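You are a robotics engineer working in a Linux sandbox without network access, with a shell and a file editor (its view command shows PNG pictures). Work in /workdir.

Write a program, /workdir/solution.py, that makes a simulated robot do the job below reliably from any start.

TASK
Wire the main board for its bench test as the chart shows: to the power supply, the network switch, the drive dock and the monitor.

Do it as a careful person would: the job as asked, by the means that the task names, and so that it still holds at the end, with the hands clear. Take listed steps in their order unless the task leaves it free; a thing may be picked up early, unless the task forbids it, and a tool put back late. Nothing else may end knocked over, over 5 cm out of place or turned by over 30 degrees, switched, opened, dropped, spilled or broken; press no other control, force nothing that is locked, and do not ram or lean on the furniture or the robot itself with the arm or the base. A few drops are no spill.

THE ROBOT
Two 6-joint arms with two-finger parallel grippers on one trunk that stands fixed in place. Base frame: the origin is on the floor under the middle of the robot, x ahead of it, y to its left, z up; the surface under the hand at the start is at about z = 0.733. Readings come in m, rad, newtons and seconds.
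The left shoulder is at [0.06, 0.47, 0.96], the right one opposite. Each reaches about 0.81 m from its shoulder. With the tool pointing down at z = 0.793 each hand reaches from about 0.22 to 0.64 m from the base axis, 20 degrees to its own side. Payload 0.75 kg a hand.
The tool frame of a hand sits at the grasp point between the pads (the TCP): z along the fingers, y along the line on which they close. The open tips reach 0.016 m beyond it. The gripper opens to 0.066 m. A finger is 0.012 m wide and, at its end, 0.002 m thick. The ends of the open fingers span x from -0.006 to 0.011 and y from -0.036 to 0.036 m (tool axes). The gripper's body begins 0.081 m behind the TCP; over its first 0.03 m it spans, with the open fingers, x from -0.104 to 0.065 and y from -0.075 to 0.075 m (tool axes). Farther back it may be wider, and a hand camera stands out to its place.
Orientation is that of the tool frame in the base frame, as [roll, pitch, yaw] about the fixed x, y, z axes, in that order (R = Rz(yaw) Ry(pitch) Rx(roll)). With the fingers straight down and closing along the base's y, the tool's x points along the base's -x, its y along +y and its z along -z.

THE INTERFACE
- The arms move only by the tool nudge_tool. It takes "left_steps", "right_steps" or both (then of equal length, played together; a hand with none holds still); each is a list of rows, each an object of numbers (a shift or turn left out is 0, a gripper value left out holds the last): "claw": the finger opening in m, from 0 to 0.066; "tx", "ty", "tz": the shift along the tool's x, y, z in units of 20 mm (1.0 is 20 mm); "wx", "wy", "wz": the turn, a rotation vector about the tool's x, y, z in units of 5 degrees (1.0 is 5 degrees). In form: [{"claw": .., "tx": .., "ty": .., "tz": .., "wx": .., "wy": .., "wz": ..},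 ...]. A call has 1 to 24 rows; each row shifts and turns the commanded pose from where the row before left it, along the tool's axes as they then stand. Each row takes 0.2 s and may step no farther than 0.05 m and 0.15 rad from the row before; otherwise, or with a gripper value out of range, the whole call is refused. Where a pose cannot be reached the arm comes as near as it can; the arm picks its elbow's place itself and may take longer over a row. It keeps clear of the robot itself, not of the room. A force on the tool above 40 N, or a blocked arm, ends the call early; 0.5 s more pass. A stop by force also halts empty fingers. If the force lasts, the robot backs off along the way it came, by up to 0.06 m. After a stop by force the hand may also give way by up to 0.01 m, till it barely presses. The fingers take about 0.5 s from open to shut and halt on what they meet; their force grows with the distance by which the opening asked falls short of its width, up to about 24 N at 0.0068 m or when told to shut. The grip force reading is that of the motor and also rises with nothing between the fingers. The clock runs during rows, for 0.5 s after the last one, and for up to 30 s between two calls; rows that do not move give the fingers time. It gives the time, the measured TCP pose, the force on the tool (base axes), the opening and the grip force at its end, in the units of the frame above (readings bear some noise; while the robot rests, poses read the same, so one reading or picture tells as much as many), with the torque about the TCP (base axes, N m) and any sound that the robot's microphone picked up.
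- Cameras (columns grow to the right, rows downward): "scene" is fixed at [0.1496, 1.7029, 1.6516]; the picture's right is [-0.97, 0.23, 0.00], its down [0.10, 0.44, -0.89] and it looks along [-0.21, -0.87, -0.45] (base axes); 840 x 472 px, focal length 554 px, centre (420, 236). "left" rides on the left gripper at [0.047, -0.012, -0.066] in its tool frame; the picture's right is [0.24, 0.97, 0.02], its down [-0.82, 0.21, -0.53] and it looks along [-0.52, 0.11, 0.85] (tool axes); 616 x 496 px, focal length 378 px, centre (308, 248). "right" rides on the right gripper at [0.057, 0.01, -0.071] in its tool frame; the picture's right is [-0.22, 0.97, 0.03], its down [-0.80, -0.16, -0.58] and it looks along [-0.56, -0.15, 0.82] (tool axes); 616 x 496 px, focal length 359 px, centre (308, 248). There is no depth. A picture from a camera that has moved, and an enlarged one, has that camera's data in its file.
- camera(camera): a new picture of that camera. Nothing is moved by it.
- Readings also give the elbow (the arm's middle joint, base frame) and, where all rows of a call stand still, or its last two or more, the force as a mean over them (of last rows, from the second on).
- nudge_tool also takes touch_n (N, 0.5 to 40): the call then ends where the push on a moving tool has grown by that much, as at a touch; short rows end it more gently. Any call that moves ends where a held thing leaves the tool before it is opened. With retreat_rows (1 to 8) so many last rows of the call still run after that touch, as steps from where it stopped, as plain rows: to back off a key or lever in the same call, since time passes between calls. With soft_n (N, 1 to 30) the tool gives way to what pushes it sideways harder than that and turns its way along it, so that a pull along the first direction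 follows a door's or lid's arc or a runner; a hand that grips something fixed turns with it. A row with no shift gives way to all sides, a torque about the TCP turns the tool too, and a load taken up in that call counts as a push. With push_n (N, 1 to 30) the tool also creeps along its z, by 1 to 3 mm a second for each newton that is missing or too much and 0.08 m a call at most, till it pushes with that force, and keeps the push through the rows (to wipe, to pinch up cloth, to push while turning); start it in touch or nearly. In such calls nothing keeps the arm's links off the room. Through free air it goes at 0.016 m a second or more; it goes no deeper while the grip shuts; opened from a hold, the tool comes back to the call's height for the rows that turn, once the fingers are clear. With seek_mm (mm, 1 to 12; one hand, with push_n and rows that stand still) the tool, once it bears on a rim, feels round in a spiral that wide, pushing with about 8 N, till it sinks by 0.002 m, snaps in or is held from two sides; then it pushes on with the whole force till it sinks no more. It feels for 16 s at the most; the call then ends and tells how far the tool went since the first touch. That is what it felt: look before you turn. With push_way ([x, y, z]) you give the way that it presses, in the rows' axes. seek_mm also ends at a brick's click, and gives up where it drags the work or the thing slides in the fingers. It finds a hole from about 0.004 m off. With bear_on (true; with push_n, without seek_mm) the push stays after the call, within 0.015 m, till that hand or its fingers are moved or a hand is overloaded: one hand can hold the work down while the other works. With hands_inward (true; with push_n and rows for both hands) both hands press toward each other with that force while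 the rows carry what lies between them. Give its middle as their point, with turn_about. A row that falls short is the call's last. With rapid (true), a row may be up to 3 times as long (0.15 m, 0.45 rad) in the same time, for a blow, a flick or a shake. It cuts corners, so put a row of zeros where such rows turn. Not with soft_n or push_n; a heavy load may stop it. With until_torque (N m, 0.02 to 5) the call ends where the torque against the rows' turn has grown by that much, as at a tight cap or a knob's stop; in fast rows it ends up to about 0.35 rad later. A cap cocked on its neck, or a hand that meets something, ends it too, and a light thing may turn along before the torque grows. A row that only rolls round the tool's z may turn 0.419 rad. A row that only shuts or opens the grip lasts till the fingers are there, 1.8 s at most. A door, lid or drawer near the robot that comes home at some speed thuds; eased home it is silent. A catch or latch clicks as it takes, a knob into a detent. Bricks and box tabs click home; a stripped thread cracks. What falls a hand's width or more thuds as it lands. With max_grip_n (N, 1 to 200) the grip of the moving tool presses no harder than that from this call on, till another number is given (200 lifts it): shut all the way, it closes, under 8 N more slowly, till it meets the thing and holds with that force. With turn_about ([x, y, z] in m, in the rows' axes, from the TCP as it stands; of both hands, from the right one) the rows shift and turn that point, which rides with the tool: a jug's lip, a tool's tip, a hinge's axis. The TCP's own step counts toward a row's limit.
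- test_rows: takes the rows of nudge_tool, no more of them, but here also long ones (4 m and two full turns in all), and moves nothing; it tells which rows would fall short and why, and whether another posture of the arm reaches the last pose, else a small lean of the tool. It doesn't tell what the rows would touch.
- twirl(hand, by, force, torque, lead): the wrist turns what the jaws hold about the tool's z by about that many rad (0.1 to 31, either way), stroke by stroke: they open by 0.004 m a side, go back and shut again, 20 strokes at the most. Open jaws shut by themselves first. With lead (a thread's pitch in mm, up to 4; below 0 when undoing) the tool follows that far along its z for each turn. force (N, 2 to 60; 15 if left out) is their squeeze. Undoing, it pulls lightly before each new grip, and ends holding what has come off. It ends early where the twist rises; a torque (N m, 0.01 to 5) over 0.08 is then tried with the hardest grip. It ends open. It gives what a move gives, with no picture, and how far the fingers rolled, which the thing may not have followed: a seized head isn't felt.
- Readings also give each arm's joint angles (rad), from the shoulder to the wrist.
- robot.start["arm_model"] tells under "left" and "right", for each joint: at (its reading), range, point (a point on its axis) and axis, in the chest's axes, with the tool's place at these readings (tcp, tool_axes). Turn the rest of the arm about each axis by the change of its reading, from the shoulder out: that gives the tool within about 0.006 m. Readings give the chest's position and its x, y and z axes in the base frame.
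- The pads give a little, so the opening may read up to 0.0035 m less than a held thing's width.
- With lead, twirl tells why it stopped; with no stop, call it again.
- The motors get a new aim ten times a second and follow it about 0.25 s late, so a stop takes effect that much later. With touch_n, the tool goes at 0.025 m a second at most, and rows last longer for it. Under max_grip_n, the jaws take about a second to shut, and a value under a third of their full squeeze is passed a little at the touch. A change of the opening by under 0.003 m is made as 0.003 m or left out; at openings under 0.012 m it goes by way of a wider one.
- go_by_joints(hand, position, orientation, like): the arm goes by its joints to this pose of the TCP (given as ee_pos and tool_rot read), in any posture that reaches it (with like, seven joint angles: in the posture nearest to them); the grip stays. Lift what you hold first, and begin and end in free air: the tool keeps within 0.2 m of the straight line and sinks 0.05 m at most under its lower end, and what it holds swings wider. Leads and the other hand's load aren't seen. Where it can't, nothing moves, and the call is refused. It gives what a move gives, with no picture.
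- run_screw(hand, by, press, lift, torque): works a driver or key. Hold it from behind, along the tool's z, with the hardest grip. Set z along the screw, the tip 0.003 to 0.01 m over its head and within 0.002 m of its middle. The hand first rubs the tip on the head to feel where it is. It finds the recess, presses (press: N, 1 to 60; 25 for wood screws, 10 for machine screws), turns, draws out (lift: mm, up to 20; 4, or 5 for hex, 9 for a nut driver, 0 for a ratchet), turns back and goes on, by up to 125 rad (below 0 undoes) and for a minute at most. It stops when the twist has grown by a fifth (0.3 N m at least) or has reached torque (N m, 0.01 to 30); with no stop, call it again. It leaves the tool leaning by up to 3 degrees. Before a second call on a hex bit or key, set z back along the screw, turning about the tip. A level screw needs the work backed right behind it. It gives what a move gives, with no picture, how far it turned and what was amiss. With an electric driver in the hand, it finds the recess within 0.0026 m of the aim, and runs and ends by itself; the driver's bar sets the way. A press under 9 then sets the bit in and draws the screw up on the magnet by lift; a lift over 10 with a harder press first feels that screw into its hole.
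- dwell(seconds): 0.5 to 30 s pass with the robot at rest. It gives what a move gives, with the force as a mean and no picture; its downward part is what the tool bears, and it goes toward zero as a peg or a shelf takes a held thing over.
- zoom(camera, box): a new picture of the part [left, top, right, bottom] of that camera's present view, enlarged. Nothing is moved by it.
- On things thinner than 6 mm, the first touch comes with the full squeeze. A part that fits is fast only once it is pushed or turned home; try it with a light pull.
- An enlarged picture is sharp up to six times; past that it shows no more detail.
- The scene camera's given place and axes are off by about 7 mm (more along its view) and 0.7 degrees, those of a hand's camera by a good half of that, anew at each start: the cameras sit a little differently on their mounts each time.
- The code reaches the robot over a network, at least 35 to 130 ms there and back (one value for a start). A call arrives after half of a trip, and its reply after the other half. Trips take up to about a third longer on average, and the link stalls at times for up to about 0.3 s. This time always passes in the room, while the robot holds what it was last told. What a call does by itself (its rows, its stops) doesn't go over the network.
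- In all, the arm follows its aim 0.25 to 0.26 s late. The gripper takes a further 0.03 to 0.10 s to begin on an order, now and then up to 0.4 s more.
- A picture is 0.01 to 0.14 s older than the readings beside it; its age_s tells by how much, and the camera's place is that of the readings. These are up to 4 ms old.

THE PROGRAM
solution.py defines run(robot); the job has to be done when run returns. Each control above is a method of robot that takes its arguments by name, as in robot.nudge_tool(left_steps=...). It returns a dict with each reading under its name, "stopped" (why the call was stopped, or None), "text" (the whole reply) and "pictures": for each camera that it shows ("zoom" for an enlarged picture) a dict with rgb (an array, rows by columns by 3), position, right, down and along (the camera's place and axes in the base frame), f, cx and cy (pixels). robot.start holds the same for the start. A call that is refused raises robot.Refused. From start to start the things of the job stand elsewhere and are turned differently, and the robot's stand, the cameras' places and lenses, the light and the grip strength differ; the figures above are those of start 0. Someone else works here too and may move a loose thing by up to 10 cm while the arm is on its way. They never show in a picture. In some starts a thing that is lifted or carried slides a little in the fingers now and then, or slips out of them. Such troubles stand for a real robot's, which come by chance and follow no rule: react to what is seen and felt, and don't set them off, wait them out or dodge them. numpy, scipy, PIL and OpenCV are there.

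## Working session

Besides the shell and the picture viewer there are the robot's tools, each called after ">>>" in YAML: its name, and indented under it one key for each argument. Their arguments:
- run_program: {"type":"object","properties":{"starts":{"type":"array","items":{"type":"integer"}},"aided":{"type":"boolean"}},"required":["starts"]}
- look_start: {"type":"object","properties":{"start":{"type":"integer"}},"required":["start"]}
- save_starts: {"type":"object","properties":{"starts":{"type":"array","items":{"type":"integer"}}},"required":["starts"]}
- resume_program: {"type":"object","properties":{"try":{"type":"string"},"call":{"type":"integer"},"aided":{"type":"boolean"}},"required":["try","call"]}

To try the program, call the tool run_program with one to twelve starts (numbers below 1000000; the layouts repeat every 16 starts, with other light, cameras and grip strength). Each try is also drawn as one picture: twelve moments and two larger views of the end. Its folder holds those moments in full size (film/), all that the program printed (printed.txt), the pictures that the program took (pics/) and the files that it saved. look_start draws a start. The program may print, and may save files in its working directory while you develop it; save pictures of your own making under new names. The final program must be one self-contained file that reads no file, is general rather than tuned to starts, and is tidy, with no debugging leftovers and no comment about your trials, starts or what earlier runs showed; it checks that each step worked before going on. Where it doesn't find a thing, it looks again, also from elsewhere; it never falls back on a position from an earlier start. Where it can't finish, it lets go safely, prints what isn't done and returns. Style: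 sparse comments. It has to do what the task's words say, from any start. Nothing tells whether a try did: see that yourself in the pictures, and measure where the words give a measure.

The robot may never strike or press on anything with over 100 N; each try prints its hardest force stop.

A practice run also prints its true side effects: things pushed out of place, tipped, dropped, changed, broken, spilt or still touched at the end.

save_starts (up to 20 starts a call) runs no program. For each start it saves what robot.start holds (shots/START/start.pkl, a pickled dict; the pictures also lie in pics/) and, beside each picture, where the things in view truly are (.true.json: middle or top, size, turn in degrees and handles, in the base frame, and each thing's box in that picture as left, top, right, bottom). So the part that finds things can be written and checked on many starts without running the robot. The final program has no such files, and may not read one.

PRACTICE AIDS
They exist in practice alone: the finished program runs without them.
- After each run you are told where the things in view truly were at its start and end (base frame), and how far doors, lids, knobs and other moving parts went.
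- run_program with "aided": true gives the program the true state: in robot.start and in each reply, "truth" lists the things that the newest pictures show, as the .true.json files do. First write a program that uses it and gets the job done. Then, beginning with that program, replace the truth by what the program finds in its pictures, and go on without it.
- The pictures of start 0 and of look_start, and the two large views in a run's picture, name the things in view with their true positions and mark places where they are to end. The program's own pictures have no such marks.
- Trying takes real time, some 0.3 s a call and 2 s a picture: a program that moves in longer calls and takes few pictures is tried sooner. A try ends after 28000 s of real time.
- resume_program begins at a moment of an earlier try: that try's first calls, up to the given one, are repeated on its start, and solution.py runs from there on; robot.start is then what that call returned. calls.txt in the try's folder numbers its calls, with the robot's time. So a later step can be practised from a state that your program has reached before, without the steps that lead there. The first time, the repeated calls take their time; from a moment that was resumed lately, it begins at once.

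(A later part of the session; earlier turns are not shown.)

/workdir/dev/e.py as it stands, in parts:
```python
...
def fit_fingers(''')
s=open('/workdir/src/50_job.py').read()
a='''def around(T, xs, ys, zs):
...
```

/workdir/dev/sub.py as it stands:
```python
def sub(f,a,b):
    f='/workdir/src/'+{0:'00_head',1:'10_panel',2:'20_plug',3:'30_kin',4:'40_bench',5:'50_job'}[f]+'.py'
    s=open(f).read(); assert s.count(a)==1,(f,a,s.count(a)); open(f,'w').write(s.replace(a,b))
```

```bash
cd /workdir && sed -n 180,240p src/50_job.py && sed -n 556,1037p src/50_job.py
```

```text
        self.loose[end] = min(plugs, key=lambda T: norm(middle_of(T) - near))
        return self.loose[end]

    def find_panel(self, arm, name):
        """Looks for a device that is not where it was."""
        last = self.panels[name]
        for side, swing, pitch, distance in ((0, 0, 25, 0.3), (0, 0, 42, 0.21), (0.09, 0, 25, 0.3),
                                             (-0.09, 0, 25, 0.3), (0, -0.7, 25, 0.24), (0, 0, 25, 0.38)):
            heading = np.clip(heading_of(last) + SIDE[arm.hand] * swing, -0.7, 0.7)
            view = self.overlook(arm, apply(last, (0, side, 0)), heading, pitch * DEG, distance)
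            fit = search_panel(view, name, self.table, heading_of(last) + np.array([0, 15, -15, 30, -30]) * DEG, 0.3)
            if fit:
                self.panels[name] = self.standing(self.in_room(view, fit[0]))
                note("found again", name, mmdeg(offset(last, self.panels[name])))  #D
                return
        raise Setback(f"the {name} was not found")

    def measure_panel(self, view, name):
        """Fits a panel that is about where it was. Returns the number of its marks that were seen."""
        guess, slack = self.in_view(view, self.standing(self.panels[name])), (20, 20, 2, 0.4, 0.4, 5)
        fit = fit_panel(view, name, guess, 12, slack) or fit_panel(view, name, guess, 26, slack)
        if not fit:
            return 0
        note("  panel", len(fit[1]), mmdeg(offset(self.standing(self.panels[name]), self.in_room(view, fit[0]))))  #D
        self.panels[name] = self.in_room(view, fit[0])
        return len(fit[1])

    def follow_panel(self, view, name, along=np.zeros(2), turning=1, least=2):
        """Updates a panel, mostly hidden by the hand, that stayed or else went along with the hand."""
        def fit_at(share, reach, marks):
            guess = self.in_view(view, shift(*share * along) @ levelled(self.panels[name]))
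            return fit_panel(view, name, guess, reach, (3, 3, 0.3, 0.3, 0.3, turning), marks)

        fits = [fit_at(share, 4, least) for share in range(1 + (norm(along) > 0.0015))]
        fit = max(filter(None, fits), key=lambda fit: len(fit[1]), default=None) or fit_at(0.5, 10, least + 2)
        if fit:
            self.panels[name] = self.in_room(view, fit[0])
        self.marks = len(fit[1]) if fit else 0  #D
        return bool(fit)

    def see_held(self, view, colour, slack, rear_only=False):
        """The plug's pose in the hand, or None if it is not seen there."""
        arm = view.arm
        if arm.width < 0.6 * CHART[colour].body[1] * MM:
            raise Setback("the plug slipped out of the fingers")
        guess = unspun(self.held) if colour == "red" else self.held
        fit = functools.partial(fit_plug, view, colour, self.in_view(view, arm.pose @ guess), slack, self.scale,
                                rear_only=rear_only, gripped=True)
        T, quality = fit()
        if quality < 0.7:
            T, quality = best_of([(T, quality), fit(stricter=0.5)])
        self.quality = quality  #D
        return inv(arm.pose) @ self.in_room(view, T) @ inv(guess) @ self.held if quality > 0.4 else None

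    def measure_held(self, view, colour):
        held = self.see_held(view, colour, (4, 1, 4, 0.7, 8, 0.7))
        note("  in hand", self.quality, held is None or mmdeg(offset(self.held, held)))  #D
        if held is not None:
            self.held = held
        return held is not None

        self.measure_held(arm.look(around(arm.pose @ self.held, (-45, 10), (-15, 15), (0,))), end.colour)
        self.fumbles[end] = 0
        return arm, place

    def take_in_socket(self, end):
        plug = levelled(self.socket(*end)) @ self.ajar[end]
        grasp, _ = self.choose(end, self.plans_to_plug(end, plug))
        self.hover(grasp, plug)
        self.measure_panel(grasp.arm.look(), end.name)
        self.close_on(grasp, end.colour, levelled(self.socket(*end)) @ self.ajar[end])
        self.measure_held(self.close_up(grasp.arm, end), end.colour)
        return grasp.arm

    def carry(self, arm, goal):
        """Brings the held plug over a pose, above the leads that are already plugged in."""
        height = self.table + 0.078
        plug = arm.pose @ self.held
        if plug[2, 3] < height - 0.01:
            self.travel(arm, raised(plug, height - plug[2, 3]) @ shift(-0.015) @ inv(self.held))
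        self.travel(arm, raised(goal, max(0, height - goal[2, 3])) @ inv(self.held))

    def lay_down(self, arm, place):
        arm.move(raised(place, 0.012) @ inv(self.held), step=0.012, free=False)
        arm.settle(place @ inv(self.held), 1.5 * MM, 2)
        self.let_go(arm, 0.028 if self.gap(arm, arm.pose, arm.width + 0.028) > 0.002 else 0.011)

    def let_go(self, arm, play=0.011):
        arm.claw(min(OPEN, arm.width + play))
        self.carrier = None
        clear = raised(arm.pose @ shift(z=-0.012), 0.015)
        arm.move(clear, raised(clear @ shift(z=-0.02), max(0.02, self.table + 0.07 - clear[2, 3])), step=0.01)

    # ------------------------------------------------------------ holding a device

    def plan_hold(self, arm, end, busy):
        """A pose in which this arm presses the device down while the other one works at the poses busy."""
        name, sockets = end.name, sockets_of(end.name)
        if name == "board":
            spots = [(17, y, 54.5) for colour, y in sockets.items() if colour != end.colour]
            spots += [(48, y, 31) for y in (-108, -56, 0, 56, 108)]
        else:
            spots = [(x, y, PANELS[name].size[2]) for x in (20, 38) for y in (-30, 0, 30)]
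        options = []
        for (x, y, z), swing, pitch, roll in itertools.product(spots, (0, 20, -20, -40), (25, 40, 50, 60),
                                                               range(-135, 136, 45)):
            point = apply(self.panels[name], np.array([x, y, z - SOCKET_Z]) * MM * self.scale)
            out = point - arm.kin.shoulder
            R = tool_turn(np.arctan2(out[1], out[0]) + SIDE[arm.hand] * swing * DEG, pitch * DEG)
            R = R @ turn([0, 0, roll * DEG])
            T = frame(R, point - R @ FINGERTIP + abs(5 * MM * R[2, 0]) * UP)
            cost = arm.strain(raised(T, -0.015)) + arm.strain(raised(T, 0.04)) / 2
            options.append((cost + abs(y - sockets[end.colour]) / 40 + pitch / 40 + abs(roll) / 150 + (z < 40), T))
        for cost, T in sorted(options, key=lambda item: item[0]):
            if cost > 12:
                break
            body = arm.body(T, 0)
            body = body[np.linalg.norm(body - apply(T, FINGERTIP), axis=1) > 0.03]
            if self.clearance(body).min() > 0.004 and all(
                    self.gap_to_other(arm, raised(T, height), 0, pose) > 0.013 + 0.012 * self.tries[end]
                    for pose in busy for height in (0, 0.03)):
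                note("hold", cost, apply(inv(self.panels[name]) @ T, FINGERTIP) / MM, arm.posture(T))  #D
                return T
        return None

    def hold(self, arm, name, T):
        arm.claw(0)
        self.travel(arm, raised(T, 0.03) @ shift(z=-0.06), 0.03)
        self.pressing = Hold(arm, T, levelled(self.panels[name]), 0.0)
        arm.move(raised(T, 0.03))
        arm.settle(raised(T, 0.008), 2 * MM, 2)
        force = 0.0
        for _ in range(14):
            height = arm.pose[2, 3] - T[2, 3] - 0.004
            more = arm.bear(raised(T, height), -force * UP, -UP)
            if more is None or height < -0.016 or force + more > 20:
                break
            force = max(0, force + more)
        note("  pressing", force, more, mmdeg(offset(T, arm.pose)), arm.force)  #D
        self.pressing = self.pressing._replace(pose=raised(T, height), force=force)

    def keep_holding(self, name):
        """Takes the holding hand along if the device has slid. False if it cannot stay on its spot."""
        arm, T, before, force = self.pressing
        panel, tip = levelled(self.panels[name]), apply(T, FINGERTIP)
        drift = (apply(panel @ inv(before), tip) - tip)[:2]
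        if norm(drift) > 0.002:
            T = shift(*drift) @ T
            self.pressing = Hold(arm, T, panel, force)
            if arm.bear(T, -force * UP, -UP) is None:
                return False
            note("  brace", (arm.pose - T)[:3, 3] / MM, arm.force)  #D
        return norm((arm.pose - T)[:2, 3]) < 0.01

    def end_hold(self):
        if self.pressing:
            (arm, T, *_), self.pressing = self.pressing, None
            arm.move(raised(T, 0.03), raised(T, 0.03) @ shift(z=-0.06), step=0.012)
            with suppress(Setback):
                self.rest(arm)

    # ------------------------------------------------------------ plugging in

    def lookouts(self, arm, end):
        """Poses for the held plug, in front of its socket, from which much of the panel is seen; the best first."""
        socket, options, chosen = levelled(self.socket(*end)), [], []
        for back, side, up in itertools.product((40, 55, 70), range(-45, 46, 15), (20, 34, 48, 60)):
            plug = socket @ shift(-back * MM, side * MM, up * MM)
            y = apply(inv(socket), self.marks_in_sight(arm, end, plug, inv(self.held)))[:, 2, 1] / MM
            worth = min(len(y), 16) + min(y.max(initial=0), 45) / 10 + min(-y.min(initial=0), 45) / 10
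            cost = arm.strain(plug @ inv(self.held)) + 30 * self.tautness(end, plug)
            options.append((cost + abs(side) / 20 + abs(up - 34) / 15 - worth, plug))
        for _, plug in sorted(options, key=lambda item: item[0]):
            if all(apart(plug, other) > 0.025 for other in chosen):
                chosen.append(plug)
        return chosen[:3]

    def approach(self, arm, end):
        """Brings the plug in front of its socket and measures where the device stands now."""
        for goal in self.lookouts(arm, end):
            if apart(goal, arm.pose @ self.held) > 0.06:
                self.carry(arm, goal)
            if apart(goal, arm.pose @ self.held) > 0.008:
                self.tow(arm, [goal @ inv(self.held)])
            note("  lookout", mmdeg(self.seat(arm, end))[:3], len(self.marks_in_sight(arm, end, arm.pose @ self.held, inv(self.held))))  #D
            view = arm.look()
            self.measure_held(view, end.colour)
            if self.measure_panel(view, end.name):
                socket = levelled(self.socket(*end))
                back = 0.045 - 0.02 * self.tautness(end, socket @ shift(-0.045))
                self.tow(arm, [socket @ shift(-back, 0, 0.02) @ inv(self.held)])
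                return
        raise Setback(f"the {end.name} is no longer where it was")

    def seat(self, arm, end):
        """Where the held plug stands against its place at home in the socket."""
        return offset(levelled(self.socket(*end)), arm.pose @ self.held)

    def tip_of(self, end):
        return CHART[end.colour].tip * MM * self.scale

    def check_grip(self, arm, end):
        """Makes sure that the hand can follow the plug home, as it now sits in the fingers."""
        poses = [self.socket(*end) @ shift(x) @ inv(self.held) for x in (0, -0.035, 0.008)]
        if any(arm.room(q) < 0 or abs(q[5]) > 3.05 for q in map(arm.posture, poses)):
            raise Setback("the socket is out of reach with the plug held like this")
        note("  grip gap", self.gap(arm, poses[0], arm.width) / MM)  #D
        if self.gap(arm, poses[0], arm.width) < -0.005:
            raise Setback("the plug has turned in the fingers")

    def line_up(self, arm, end, gaps):
        tip = self.tip_of(end)
        for k in range(22):
            gap = gaps.pop(0) if gaps else 0.004 - 0.0012 * (k % 2)
            start = arm.pose
            if not arm.move(levelled(self.socket(*end)) @ shift(-tip - gap) @ inv(self.held), step=0.007):
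                break
            view = self.close_up(arm, end)
            if not self.follow_panel(view, end.name, (arm.pose - start)[:2, 3] * (gap < 0.02 and not k)):
                self.measure_panel(view, end.name)
            if gap > 0.01:
                if not self.measure_held(view, end.colour) and not gaps:
                    raise Setback("the plug is not seen in the fingers")
                self.check_grip(arm, end)
            else:
                now = self.see_held(view, end.colour, SLIDING, True)
                if now is None or apart(now, self.held) > 0.002:
                    note("  moved in hand", self.quality, now is None or mmdeg(offset(self.held, now)))  #D
                    gaps = [0.011]
            miss = offset(levelled(self.socket(*end)), arm.pose @ self.held @ shift(tip))
            note("  line", self.quality, self.marks, mmdeg(miss))  #D
            lined_up = miss[0] > -0.006 and abs(miss[1:3]).max() < 1.2 * MM and norm(miss[3:]) < 2 * DEG
            if (lined_up and not gaps) or miss[0] > 1.5 * MM:
                return
        raise Setback("the plug could not be lined up")

    def lean(self, arm, end, aim, force, way, **manner):
        """One step with the plug at its socket. Returns the force that was lacking and the plug's new depth."""
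        start, depth = arm.pose @ self.held, self.seat(arm, end)[0]
        more = arm.bear(aim @ shift(depth) @ inv(self.held), force, way, **manner)
        view = self.close_up(arm, end)
        along = (arm.pose @ self.held - start)[:2, 3]
        if self.follow_panel(view, end.name, along, 3):
            self.unseen = 0.0
        else:
            self.unseen += norm(along)
            if depth > (0 if self.pressing else -0.005):
                self.panels[end.name] = shift(*along) @ self.panels[end.name]
        if self.unseen > 0.04:
            raise Setback(f"the {end.name} is out of sight")
        now = self.see_held(view, end.colour, SLIDING, True)
        slip = 0 if now is None else offset(self.held, now)[0]
        note("  %s %.0f" % ("f" if way @ aim[:3, 0] > 0.99 else "pull", force @ way + (more or 0)),  #D
             (aim[:3, :3].T @ arm.force).round().astype(int), self.quality, self.marks,  #D
             mmdeg(self.seat(arm, end))[[0, 1, 2, 4, 5]],  #D
             "dev", mmdeg(offset(self.homes[end.name], self.panels[end.name]))[[0, 1, 5]],  #D
             "slip", slip / MM, "side", force @ aim[:3, 1])  #D
        return more, self.seat(arm, end)[0] + slip * (norm(force) > 14)

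    def centring(self, arm, end, force, across):
        """Builds up the force across the socket that moves a plug stuck in its mouth to the middle."""
        miss, most = self.seat(arm, end)[1:3], np.array([min(4, 1 + 0.4 * force), 3])
        return np.clip(0.85 * across - 0.3 * most * np.sign(miss) * ramp(abs(miss), 0.1 * MM, 0.8 * MM), -most, most)

    def enter(self, arm, end):
        """Feels the tip into the socket with a light push. False if it stays on the rim."""
        tip, first = self.tip_of(end), levelled(self.socket(*end))
        force, across, self.unseen = 0.0, np.zeros(2), 0.0
        for k in range(12):
            socket = levelled(self.socket(*end))
            x, y, z = self.seat(arm, end)[:3] + (tip, 0, 0)
            if abs(y) > 3 * MM or abs(z) > 3.5 * MM:
                return False
            if x > 2.2 * MM or apart(first, socket) > 0.005:
                break
            if (touching := x > -0.8 * MM) or k > 2:
                force, across = force + (0.8 if touching else 0.25), self.centring(arm, end, force, across)
            onward = 1.5 * MM * (ramp(abs(y), 0.8 * MM, 0.3 * MM) if force > 1 else 1)
            aim, push = socket @ shift(max(onward / 2, 0.6 * MM - x)), socket[:3, :3] @ (force, *across)
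            if self.lean(arm, end, aim, push, socket[:3, 0], onward=onward)[0] is None:
                break
        x, y = self.seat(arm, end)[:2]
        return x + tip > 1.2 * MM and abs(y) < 1.2 * MM

    def steering(self, name, force):
        """How hard, up to 1, a sliding device's socket has to go left for its back to meet the rail squarely."""
        back, free = offset(self.mat, self.panels[name] @ shift(0.125)), ramp(force, 13, 9)
        outside = np.sign(back[1]) * ramp(abs(back[1]) - self.mat_half, -0.055, -0.025)
        askew = back[5] / DEG + 20 * free * outside
        return np.sign(askew) * ramp(abs(askew) - 5 * free, 3, 10)

    def push_home(self, arm, end):
        """Pushes until the plug snaps in, following the device if it slides. False if it jams in the mouth."""
        tip, first = self.tip_of(end), levelled(self.socket(*end))
        force, across, step, stuck, snapped, sliding = 2.0, np.zeros(2), 0.0015, 0, False, False
        for _ in range(170):
            if self.pressing and not self.keep_holding(end.name):
                note("  ! hold lost")  #D
                arm.relax()
                self.end_hold()
                force = 6.0
            socket, start = levelled(self.socket(*end)), arm.pose @ self.held
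            self.trails[end.name].append(levelled(self.panels[end.name]))
            sliding |= apart(first, socket) > 0.004 and not self.pressing and end.name != "board"
            steer = self.steering(end.name, force) if sliding and not snapped else 0
            aim = socket @ upright((step * (1 - 0.9 * abs(steer)), 0.004 * steer, 0), -0.033 * steer)
            push = socket[:3, :3] @ (force, across[0] + (0.8 + 0.15 * force) * steer, across[1])
            wiggles = [3 * UP, -3 * UP] if stuck > 0.5 and force > 7 and not snapped else []
            more, depth = self.lean(arm, end, aim, push, socket[:3, 0], wiggles=wiggles)
            if snapped:
                return True
            if snapped := "snap" in arm.reply["text"] + arm.other.reply["text"]:
                self.snapped.add(end)
            if depth > -0.8 * MM and force > 24:
                return True
            if more is None or force + more > 38 or self.gap(arm, arm.pose, arm.width, end.name) < -0.004:
                break
            off_centre = abs(self.seat(arm, end)[1]) > 2.5 * MM
            if (depth + tip < MOUTH + MM and off_centre) or (depth + tip < MOUTH and force > 20):
                return False
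            progress = apart(start, arm.pose @ self.held)
            stuck = ramp(progress, 1.2 * MM, 0.4 * MM)
            force = max(1.5, force + 0.8 * more + 1.6 * stuck)
            across = self.centring(arm, end, force, across) if stuck > 0.5 and depth + tip < MOUTH + MM else across / 2
            step = min(1.5 * progress + 0.5 * MM, 5 * MM)
        if not snapped and depth < -1.1 * MM:
            raise Setback("the plug did not go home")
        return True

    def astray(self, name, panel):
        """How far a device is from where it stood; 1 is out of place."""
        d = offset(self.homes[name] @ shift(0.065), panel @ shift(0.065))
        return max(norm(d[:2]) / 0.05, abs(d[5]) / (30 * DEG))

    def worst_reach(self, end):
        """The cost of the hardest socket still free on this end's device, should it slide a little farther."""
        grips = [(arm, shift(0.008), pitch * DEG) for arm in self.arms for pitch in (20, 30, 40)]
        return max((min(self.best_spin(arm, other, T @ self.grip_on(other.colour, pitch))[0] for arm, T, pitch in grips)
                    for other in set(ENDS) - self.plugged - {end} if other.name == end.name), default=0)

    def draw_back(self, arm, end):
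        """Brings a device that has slid too far back along its trail, by a light pull. False if the plug came loose."""
        name, trail, force, stuck = end.name, self.trails[end.name], 0.0, 0
        to_socket, seated = inv(self.panels[name]) @ self.socket(*end), self.seat(arm, end)[0]
        for _ in range(110 * (self.astray(name, self.panels[name]) > 0.8 or self.worst_reach(end) > 6)):
            panel, in_reach = levelled(self.panels[name]), self.worst_reach(end) < 3
            trail[0] = self.homes[name] @ shift(-0.025 if in_reach or rank(end) < 2 else -0.05)
            while len(trail) > 1 and (norm(offset(panel @ to_socket, trail[-1] @ to_socket)[:2]) < 0.015
                                      or self.astray(name, trail[-1]) > self.astray(name, panel)):
                trail.pop()
            d = offset(panel @ to_socket, trail[-1] @ to_socket) * (1, 1, 0, 0, 0, 1)
            astray, past_home = self.astray(name, panel), offset(self.homes[name], panel)[0] < -0.02
            if norm(d[:3]) < 0.005 or (in_reach and (astray < 0.6 or past_home)) or (past_home and astray > 0.75):
                break
            if astray < 0.9 and self.tautness(end, panel @ to_socket, True) > 0.3:
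                break
            way = panel[:3, :3] @ d[:3] / norm(d[:3])
            step = np.clip(d * 0.004 / norm(d[:3]), -0.035, 0.035)
            more, depth = self.lean(arm, end, moved(panel @ to_socket, step), force * way, way)
            if "pop" in arm.reply["text"] or depth < min(-3 * MM, seated - 2.5 * MM):
                self.snapped.discard(end)
                return False
            stuck += force == 12 and apart(panel @ to_socket, self.socket(*end)) < 0.7 * MM
            if more is None or stuck > 2:
                break
            force = np.clip(force + 0.8 * more, 0, 12)
        return True

    def plug_in(self, arm, end):
        ajar = self.ajar.pop(end, None)
        started = ajar is not None and norm(turn_of(ajar)) < 6 * DEG
        if ajar is None:
            self.held = self.held @ spin(-self.best_spin(arm, end, inv(self.held))[1])
            note("  spin", np.arctan2(self.held[1, 2], self.held[1, 1]) / DEG)  #D
            self.approach(arm, end)
        self.check_grip(arm, end)
        busy = [self.socket(*end) @ shift(x) @ inv(self.held) for x in (-0.035, 0.008)] + [arm.pose]
        hold = self.plan_hold(arm.other, end, busy)
        if hold is not None:
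            self.hold(arm.other, end.name, hold)
        for k in range(5):
            if k or not started:
                self.line_up(arm, end, [0.011] if k else [0.025, 0.011])
                started = self.enter(arm, end)
            if started and self.push_home(arm, end):
                break
            arm.relax()
        else:
            raise Setback("the plug met the rim of its socket")
        arm.relax()
        self.end_hold()
        if not self.draw_back(arm, end) and not self.push_home(arm, end):
            raise Setback("the plug came out again")
        self.plugged.add(end)
        self.loose.pop(end, None)
        arm.relax()
        self.let_go(arm)

    # ------------------------------------------------------------ the order of work

    def put_away(self, end):
        """After a setback: leaves the held plug in its socket or lays it down, and clears both hands."""
        if arm := self.carrier:
            arm.relax()
            self.end_hold()
            plug, seat = arm.pose @ self.held, self.seat(arm, end)
            if seat[0] + self.tip_of(end) > MOUTH and norm(seat[1:3]) < 8 * MM:
                self.ajar[end] = shift(seat[0])
                self.let_go(arm)
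            elif arm.width > 0.004 and plug[2, 3] > self.table + 0.02:
                if self.clearance(plug[:3, 3]) < 0.025:
                    arm.move(plug @ shift(-0.03) @ inv(self.held), step=0.005, free=False)
                    plug = arm.pose @ self.held
                self.held = unspun(self.held)
                places = [self.lying(end.colour, apply(plug, (-back, side, 0)), heading_of(plug))
                          for back in (0, 0.03, 0.06) for side in (0, 0.025, -0.025, 0.05, -0.05)]
                before = self.loose.get(end, plug)
                plug = min(places, key=lambda T: self.crowding(end, T, self.plugged) + 40 * apart(T, plug)
                           + 30 * apart(T, before) + min(arm.strain(T @ inv(self.held)), 20))
                arm.move(raised(plug, 0.06) @ inv(self.held), step=0.012, free=False)
                self.lay_down(arm, plug)
            else:
                self.let_go(arm)
            self.loose[end] = self.lying(end.colour, plug[:3, 3], heading_of(plug))
        self.end_hold()
        for arm in self.arms:
            if arm.pose[2, 3] < self.table + 0.07:
                arm.move(raised(arm.pose, self.table + 0.09 - arm.pose[2, 3]), step=0.012)

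    def attempt(self, end):
        clearing = end not in self.ajar and self.blocker(end)
        end = clearing or end
        (self.shifted if clearing else self.tries)[end] += 1
        note("=====", "clear" if clearing else "", *end)  #D
        try:
            for arm in self.arms:
                self.rest(arm)
            if self.tries[end] > 1 and not clearing and self.inspect(end):
                return
            if end in self.ajar:
                arm, place = self.take_in_socket(end), None
            else:
                arm, place = self.pick(end, self.plans_to_clear if clearing else self.plans_to_plug)
            if place is None:
                self.plug_in(arm, end)
                if end not in self.snapped:
                    self.inspect(end)
            else:
                self.carry(arm, place)
                self.lay_down(arm, place)
                self.loose[end] = place
                self.shifted[end] += not clearing
        except self.mishaps:
            note("SETBACK", traceback.format_exc().splitlines()[-1].split(": ", 1)[-1])  #D
            self.put_away(end)

    def fetch(self, name):
        """Draws a device nearer, by a plug that is already in it, if its free sockets are hard to reach."""
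        handle = max((end for end in self.plugged if end.name == name), key=rank, default=None)
        if handle and self.worst_reach(handle) > 6:
            note("===== fetch", *handle)  #D
            self.plugged.remove(handle)
            self.ajar[handle], self.tries[handle] = np.eye(4), 1
            with suppress(*self.mishaps):
                self.draw_back(self.take_in_socket(handle), handle)
            self.put_away(handle)

    def inspect(self, end):
        """Looks where the device stands and what is in its socket. True if the plug is home."""
        arm = self.nearer_arm(self.socket(*end)[:3, 3])
        for k, swing in enumerate(np.array([0, -22, 0, 22]) * SIDE[arm.hand] * DEG):
            if k == 2:
                self.find_panel(arm, end.name)
            socket = self.socket(*end)
            view = self.overlook(arm, apply(socket, (-0.01, 0, 0)), heading_of(socket) + swing, 12 * DEG, 0.2)
            if self.measure_panel(view, end.name) or k >= 2 and self.follow_panel(view, end.name):
                break
        else:
            raise Setback(f"the {end.name} was not seen")
        mat = self.mat_colour(view)
        view = arm.look(around(self.socket(*end), (-50, 0), (-40, 40), (12, -18)))
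        self.follow_panel(view, end.name, least=5)
        socket = levelled(self.socket(*end))
        home = self.in_view(view, socket)

        def best_fit(guesses, slack, rear_only):
            T, quality = best_of(fit_plug(view, end.colour, guess, slack, rear_only=rear_only) for guess in guesses)
            note("inspect", *end, quality, mmdeg(offset(socket, self.in_room(view, T))))  #D
            return inv(socket) @ self.in_room(view, T) if quality > 0.45 else None

        self.plugged.discard(end)
        self.ajar.pop(end, None)
        straight = best_fit([home @ shift(x) for x in (0, -0.005, -0.01)], (3, 1, 0.05, 0.1, 0.05, 2), True)
        leeway = 2.8 if end in self.snapped else min(0.5 + 0.4 * self.tries[end], 1.8)
        if straight is not None and straight[0, 3] > -leeway * MM:
            self.plugged.add(end)
            self.loose.pop(end, None)
            return True
        poses = [home @ frame(turn([0, -droop * DEG, swing * DEG])) @ shift(-x * MM) for x, droop, swing
                 in itertools.product(range(2, CHART[end.colour].tip, 2), range(0, 26, 5), range(-20, 21, 4))]
        drooping = best_cover(view, end.colour, colour_masks(view, mat)[end.colour], poses, 0)[1]
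        for T in (straight, best_fit([drooping], (2, 1, 0.5, 2, 3, 3), False)):
            if T is not None:
                self.ajar[end] = T
        return False

    def work(self):
        if not self.survey():
            raise Setback("not found: " + ", ".join(sorted(set(PANELS) - set(self.panels))))
        self.find_mat()
        self.homes = dict(self.panels)
        self.trails = {name: [T @ shift(-0.025), T] for name, T in self.panels.items()}
        for colour in CHART:
            self.allot(colour, self.loose_plugs(self.views, colour)[0])
        for limit in (6, 8, 10):
            while end := self.next_end(limit):
                self.attempt(end)
                if end not in self.plugged and self.tries[end] in (2, 4, 7):
                    self.fetch(end.name)
            for end in sorted(self.plugged | set(self.ajar), key=lambda end: self.socket(*end)[1, 3]):
                try:
                    self.inspect(end)
                except Setback as setback:
                    print(f"Not checked: the {end.colour} plug at the {end.name}, because {setback}.")
            if len(self.plugged) == len(ENDS):
                break


def run(robot):
    job = Job(robot)
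    try:
        job.work()
    except job.mishaps as trouble:
        print("Stopped:", trouble)
    for arm in job.arms:
        with suppress(*job.mishaps):
            if arm is job.carrier:
                job.let_go(arm)
            job.rest(arm)
    for end in ENDS:
        if end not in job.plugged:
            print(f"Not done: the {end.colour} lead is not plugged into the {end.name}.")
    note("PLUGGED", len(job.plugged), dict(job.tries).values())  #D
```

```bash
cd /workdir && grep -h -m3 " f " runs/038_start184/notes.txt; python3 - <<'E'
import glob,re
for r in sorted(glob.glob('/workdir/runs/03[128]_*')):
    cur=None;run=0;best={}
    for l in open(r+'/notes.txt'):
        if '=====' in l: cur=l.split('=====')[1].strip(); run=0
        m=re.search(r' (f|pull) -?\d+ \[.*?\] (\S+) (\d+) .*side (\S+)',l)
        if m:
            if int(m[3])==0:
                run+=1
                b=best.setdefault(cur+' '+m[1],[0,0]); b[0]=max(b[0],run); b[1]+= abs(float(m[4]))>0.8
            else: run=0
    print(r[-12:],{k:v for k,v in best.items() if v[0]>2})
E
```

```text
108   f 1 [-5  0  2] 1.00 4 [-9.  -0.2 -0.7  0.1  0.9] dev [ 0.5  0.8 -1. ] slip -0.02 side 0.00
110   f 1 [-6  0  1] 1.00 4 [-8.1 -0.1 -1.2  0.3 -0.2] dev [ 0.3  0.7 -1.1] slip -0.24 side 0.04
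112   f 2 [-6  0 -2] 1.00 4 [-7.7 -0.  -1.2  0.3 -0.1] dev [ 0.4  0.9 -1.1] slip -0.23 side 0.03
031_start111 {}
/031_start81 {}
/031_start85 {}
/031_start88 {}
/031_start89 {}
/031_start90 {}
/031_start91 {}
/031_start93 {}
/031_start94 {}
/031_start99 {}
032_start112 {}
032_start114 {}
032_start115 {}
032_start116 {}
032_start118 {}
032_start119 {}
032_start120 {}
032_start124 {}
032_start125 {}
032_start126 {}
032_start127 {}
032_start131 {}
38_start1016 {}
038_start136 {}
038_start152 {}
038_start168 {}
038_start184 {'supply red f': [8, 8]}
038_start200 {}
```

```bash
cd /workdir && awk '$1>=135 && $1<=200' runs/038_start184/notes.txt | cut -c1-170
```

```text
136   f 7 [-12   1   3] 1.00 6 [-5.5 -0.2  0.1  0.2 -0.1] dev [ 2.1  0.6 -0.2] slip -0.25 side 0.21
138   f 7 [-9 -1  2] 1.00 6 [-5.4 -0.2  0.9 -0.5 -0.2] dev [ 4.6  0.7 -0.4] slip -0.26 side 0.28
140   f 9 [-19   1   6] 1.00 6 [-3.9 -0.1 -0.2  0.2 -0.7] dev [ 5.   0.9 -0.2] slip -0.41 side 0.14
142   f 8 [-9  0  0] 1.00 6 [-4.2 -0.1  0.1 -0.4 -0.2] dev [10.1  1.1 -0.6] slip -0.46 side 0.07
144   f 6 [-8 -3 -2] 1.00 6 [-4.   0.   0.3 -0.5 -0.9] dev [12.3  5.2 -2.2] slip -0.42 side 2.26
146   f 5 [-9 -2  0] 1.00 6 [-4.   0.1  0.4 -0.3 -1. ] dev [14.4  8.7 -3.5] slip -0.43 side 2.01
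148   f 5 [-8 -3  0] 1.00 6 [-4.   0.1  0.4 -0.3 -1.5] dev [15.5 11.2 -4.7] slip -0.42 side 1.81
150   f 5 [-10  -3   1] 1.00 6 [-4.   0.2  0.5 -0.2 -1.8] dev [16.6 12.7 -5.4] slip -0.46 side 1.73
152   f 5 [-11  -4   3] 1.00 6 [-4.2  0.3  0.6 -0.1 -2.8] dev [16.8 12.7 -5.5] slip -0.43 side 1.65
154   f 5 [-8 -4  2] 1.00 6 [-4.2  0.2  0.6 -0.2 -1.8] dev [18.3 14.5 -6.2] slip -0.44 side 1.96
156   f 5 [-12  -3   3] 1.00 6 [-4.2  0.2  0.5 -0.3 -1.9] dev [19.7 16.6 -7. ] slip -0.46 side 1.80
158   f 4 [-20  -3  10] 1.00 0 [-4.2  0.2  0.1 -0.2 -2.9] dev [20.8 20.7 -7. ] slip -0.56 side 1.68
160   f 3 [-8 -3  1] 1.00 0 [-4.2  0.2 -0.3 -0.2 -2.4] dev [22.4 22.  -7. ] slip -0.59 side 1.57
162   f 3 [-9 -3  2] 1.00 0 [-4.2  0.2 -0.1 -0.2 -2.4] dev [23.3 24.2 -7. ] slip -0.59 side 1.46
164   f 3 [-9 -3  2] 1.00 0 [-4.2  0.2 -0.2 -0.2 -2.5] dev [24.4 25.7 -7. ] slip -0.57 side 1.40
166   f 3 [-8 -4  2] 1.00 0 [-4.2  0.2 -0.3 -0.2 -2.5] dev [24.4 25.7 -7. ] slip -0.57 side 1.32
168   f 2 [-5 -1  1] 1.00 0 [-4.2  0.2  1.8 -0.5 -1.6] dev [28.3 33.2 -7. ] slip -0.51 side 1.61
170   f 0 [-6 -2  1] 1.00 0 [-4.2  0.2  2.8 -0.4 -1.9] dev [31.9 40.2 -7. ] slip -0.53 side 1.26
172   f 1 [-7 -3  1] 1.00 0 [-4.2  0.2  1.7 -0.4 -2. ] dev [33.7 46.9 -7. ] slip -0.59 side 1.07
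174 SETBACK the supply is out of sight
177 =====  supply red
186 found again supply [ -2.3 -26.9   0.1  -0.   -0.1 -24.6]
188   panel 18 [ 0.2 -0.1  0.2  0.1  0.3  0. ]
189 inspect supply red 0.08 [-9.6 -0.2 -0.   0.  -0.   1.6]
189 inspect supply red 0.06 [ -8.4   1.8  -2.2   0.5 -12.1 -12. ]
191 red [('0.55', '(512 545 744.9 h9.4)')]
191 plan left cost 4.65 pitch 25.00 open 32.28 
195   lying 1.00 [-0.3  0.5  0.7 -0.  -0.8  0.2]
197   lying 0.87 [-0.5  0.5  0.4 -0.   0.2 -0.4]
198   down [-0.8 -0.2  0.5 -0.1 -0.2 -0.1]
199   width -1.18
```

```bash
cd /workdir/dev && grep -n "unseen" ../src/*.py; python3 - <<'E'
from sub import sub
s=open('/workdir/src/50_job.py').read()
if 'not snapped and not self.unseen' not in s:
    sub(5,"if sliding and not snapped else 0","if sliding and not snapped and not self.unseen else 0")
    sub(5,"if self.unseen > 0.04:","if self.unseen > (0.04 if end.name == \"board\" else 0.02):")
E
cd /workdir && grep -n "unseen" src/*.py && dev/build.sh final && awk 'length>120' solution.py | wc -l; grep -n "note(\|#D\|traceback\|open(\|truth" solution.py; ls runs | tail -8
```

```text
../src/50_job.py:57:        self.unseen = 0.0  # how far the device being pushed has gone since it was last seen
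../src/50_job.py:738:            self.unseen = 0.0
../src/50_job.py:740:            self.unseen += norm(along)
../src/50_job.py:743:        if self.unseen > 0.04:
../src/50_job.py:762:        force, across, self.unseen = 0.0, np.zeros(2), 0.0
src/50_job.py:57:        self.unseen = 0.0  # how far the device being pushed has gone since it was last seen
src/50_job.py:738:            self.unseen = 0.0
src/50_job.py:740:            self.unseen += norm(along)
src/50_job.py:743:        if self.unseen > (0.04 if end.name == "board" else 0.02):
src/50_job.py:762:        force, across, self.unseen = 0.0, np.zeros(2), 0.0
src/50_job.py:799:            steer = self.steering(end.name, force) if sliding and not snapped and not self.unseen else 0
2090 solution.py
0
036_start1016
037_start1016
038_start1016
038_start136
038_start152
038_start168
038_start184
038_start200
```

```bash
cd /workdir && sed -n 1,112p src/00_head.py | grep -v '#D$'
```

```text
"""Wires the main board to the supply, the switch, the dock and the monitor.

Panels and plugs are located in the hand cameras by fitting their known shapes. Each plug is taken by its
sides, lined up with its socket by sight, pushed home and checked.
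"""
import base64
import functools
import itertools
from collections import Counter, namedtuple
from contextlib import suppress

import cv2
import numpy as np
from scipy.optimize import least_squares
from scipy.spatial import cKDTree
from scipy.spatial.transform import Rotation

MM = 0.001
DEG = np.pi / 180
SIDE = {"left": 1, "right": -1}

# Sizes are nominal, in mm; the actual scale is measured. Frames of panels and plugs: x points the way a
# plug goes in, y left, z up. A panel's origin is on its face, at socket height; a plug's at its shoulder.
Lead = namedtuple("Lead", "device board_y body tip hole")
CHART = {
    "red": Lead("supply", 84, (30, 13, 13), 9, (6.4, 6.4)),
    "yellow": Lead("switch", 28, (30, 16, 14), 13, (13.1, 9.1)),
    "blue": Lead("dock", -28, (30, 18, 12), 9, (13.2, 5.6)),
    "white": Lead("monitor", -84, (30, 22, 13), 9, (15.2, 5.6)),
}
SOCKET_Z = 44
LEAD_LENGTH = 410

# size is depth, width, height; each word is y, z, half width.
Panel = namedtuple("Panel", "size words")
PANELS = {
    "supply": Panel((130, 100, 130), [(0, 19.5, 17), (0, -29.5, 45)]),
    "switch": Panel((130, 110, 75), [(0, 19.5, 17), (0, -29.5, 50)]),
    "dock": Panel((130, 100, 75), [(0, 19.5, 17), (0, -29.5, 41)]),
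    "monitor": Panel((130, 110, 75), [(0, 19.5, 24), (0, -26, 49)]),
    "board": Panel((130, 240, 56), [(84, -30.5, 22), (28, -30.5, 16), (-28, -30.5, 16), (-84, -30.5, 22)]),
}
# The devices as boxes on the table: front, back, middle y, half width, height.
SOLIDS = {
    "supply": [(0, 130, 0, 50, 130), (-9, 0, 34, 8, 72), (-9, 0, -34, 8, 72)],
    "switch": [(0, 130, 0, 55, 75)],
    "dock": [(0, 130, 0, 50, 75), (50, 80, 0, 40, 125)],
    "monitor": [(0, 130, 0, 55, 75), (68, 100, 0, 85, 205)],
    "board": [(0, 130, 0, 120, 31), (62, 125, 0, 108, 45)] + [(0, 30, y, 13, 54.5) for y in (84, 28, -28, -84)],
}


# ---------------------------------------------------------------- geometry

def turn(vector):
    return cv2.Rodrigues(np.array(vector, float))[0]


def turn_of(R):
    return Rotation.from_matrix(R[:3, :3]).as_rotvec()


def frame(R=np.eye(3), p=(0, 0, 0)):
    T = np.eye(4)
    T[:3, :3], T[:3, 3] = R, p
    return T


def shift(x=0.0, y=0.0, z=0.0):
    return frame(p=(x, y, z))


def upright(p, heading):
    return frame(turn([0, 0, heading]), p)


def heading_of(T):
    return np.arctan2(T[1, 0], T[0, 0])


def inv(T):
    return frame(T[:3, :3].T, -T[:3, :3].T @ T[:3, 3])


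def apply(T, points):
    return np.asarray(points, float) @ T[:3, :3].T + T[:3, 3]


def around(T, xs, ys, zs):
    return apply(T, np.array(list(itertools.product(xs, ys, zs))) * MM)


def moved(T, d):
    return T @ frame(turn(d[3:]), d[:3])


def offset(A, B):
    """Shift and turn from A to B, in A's axes."""
    D = inv(A) @ B
    return np.r_[D[:3, 3], turn_of(D)]


def scaled(T, s):
    return frame(T[:3, :3], T[:3, 3] * s)


def wrap(angle):
    return (angle + np.pi) % (2 * np.pi) - np.pi


def norm(v):
    return float(np.linalg.norm(v))
```

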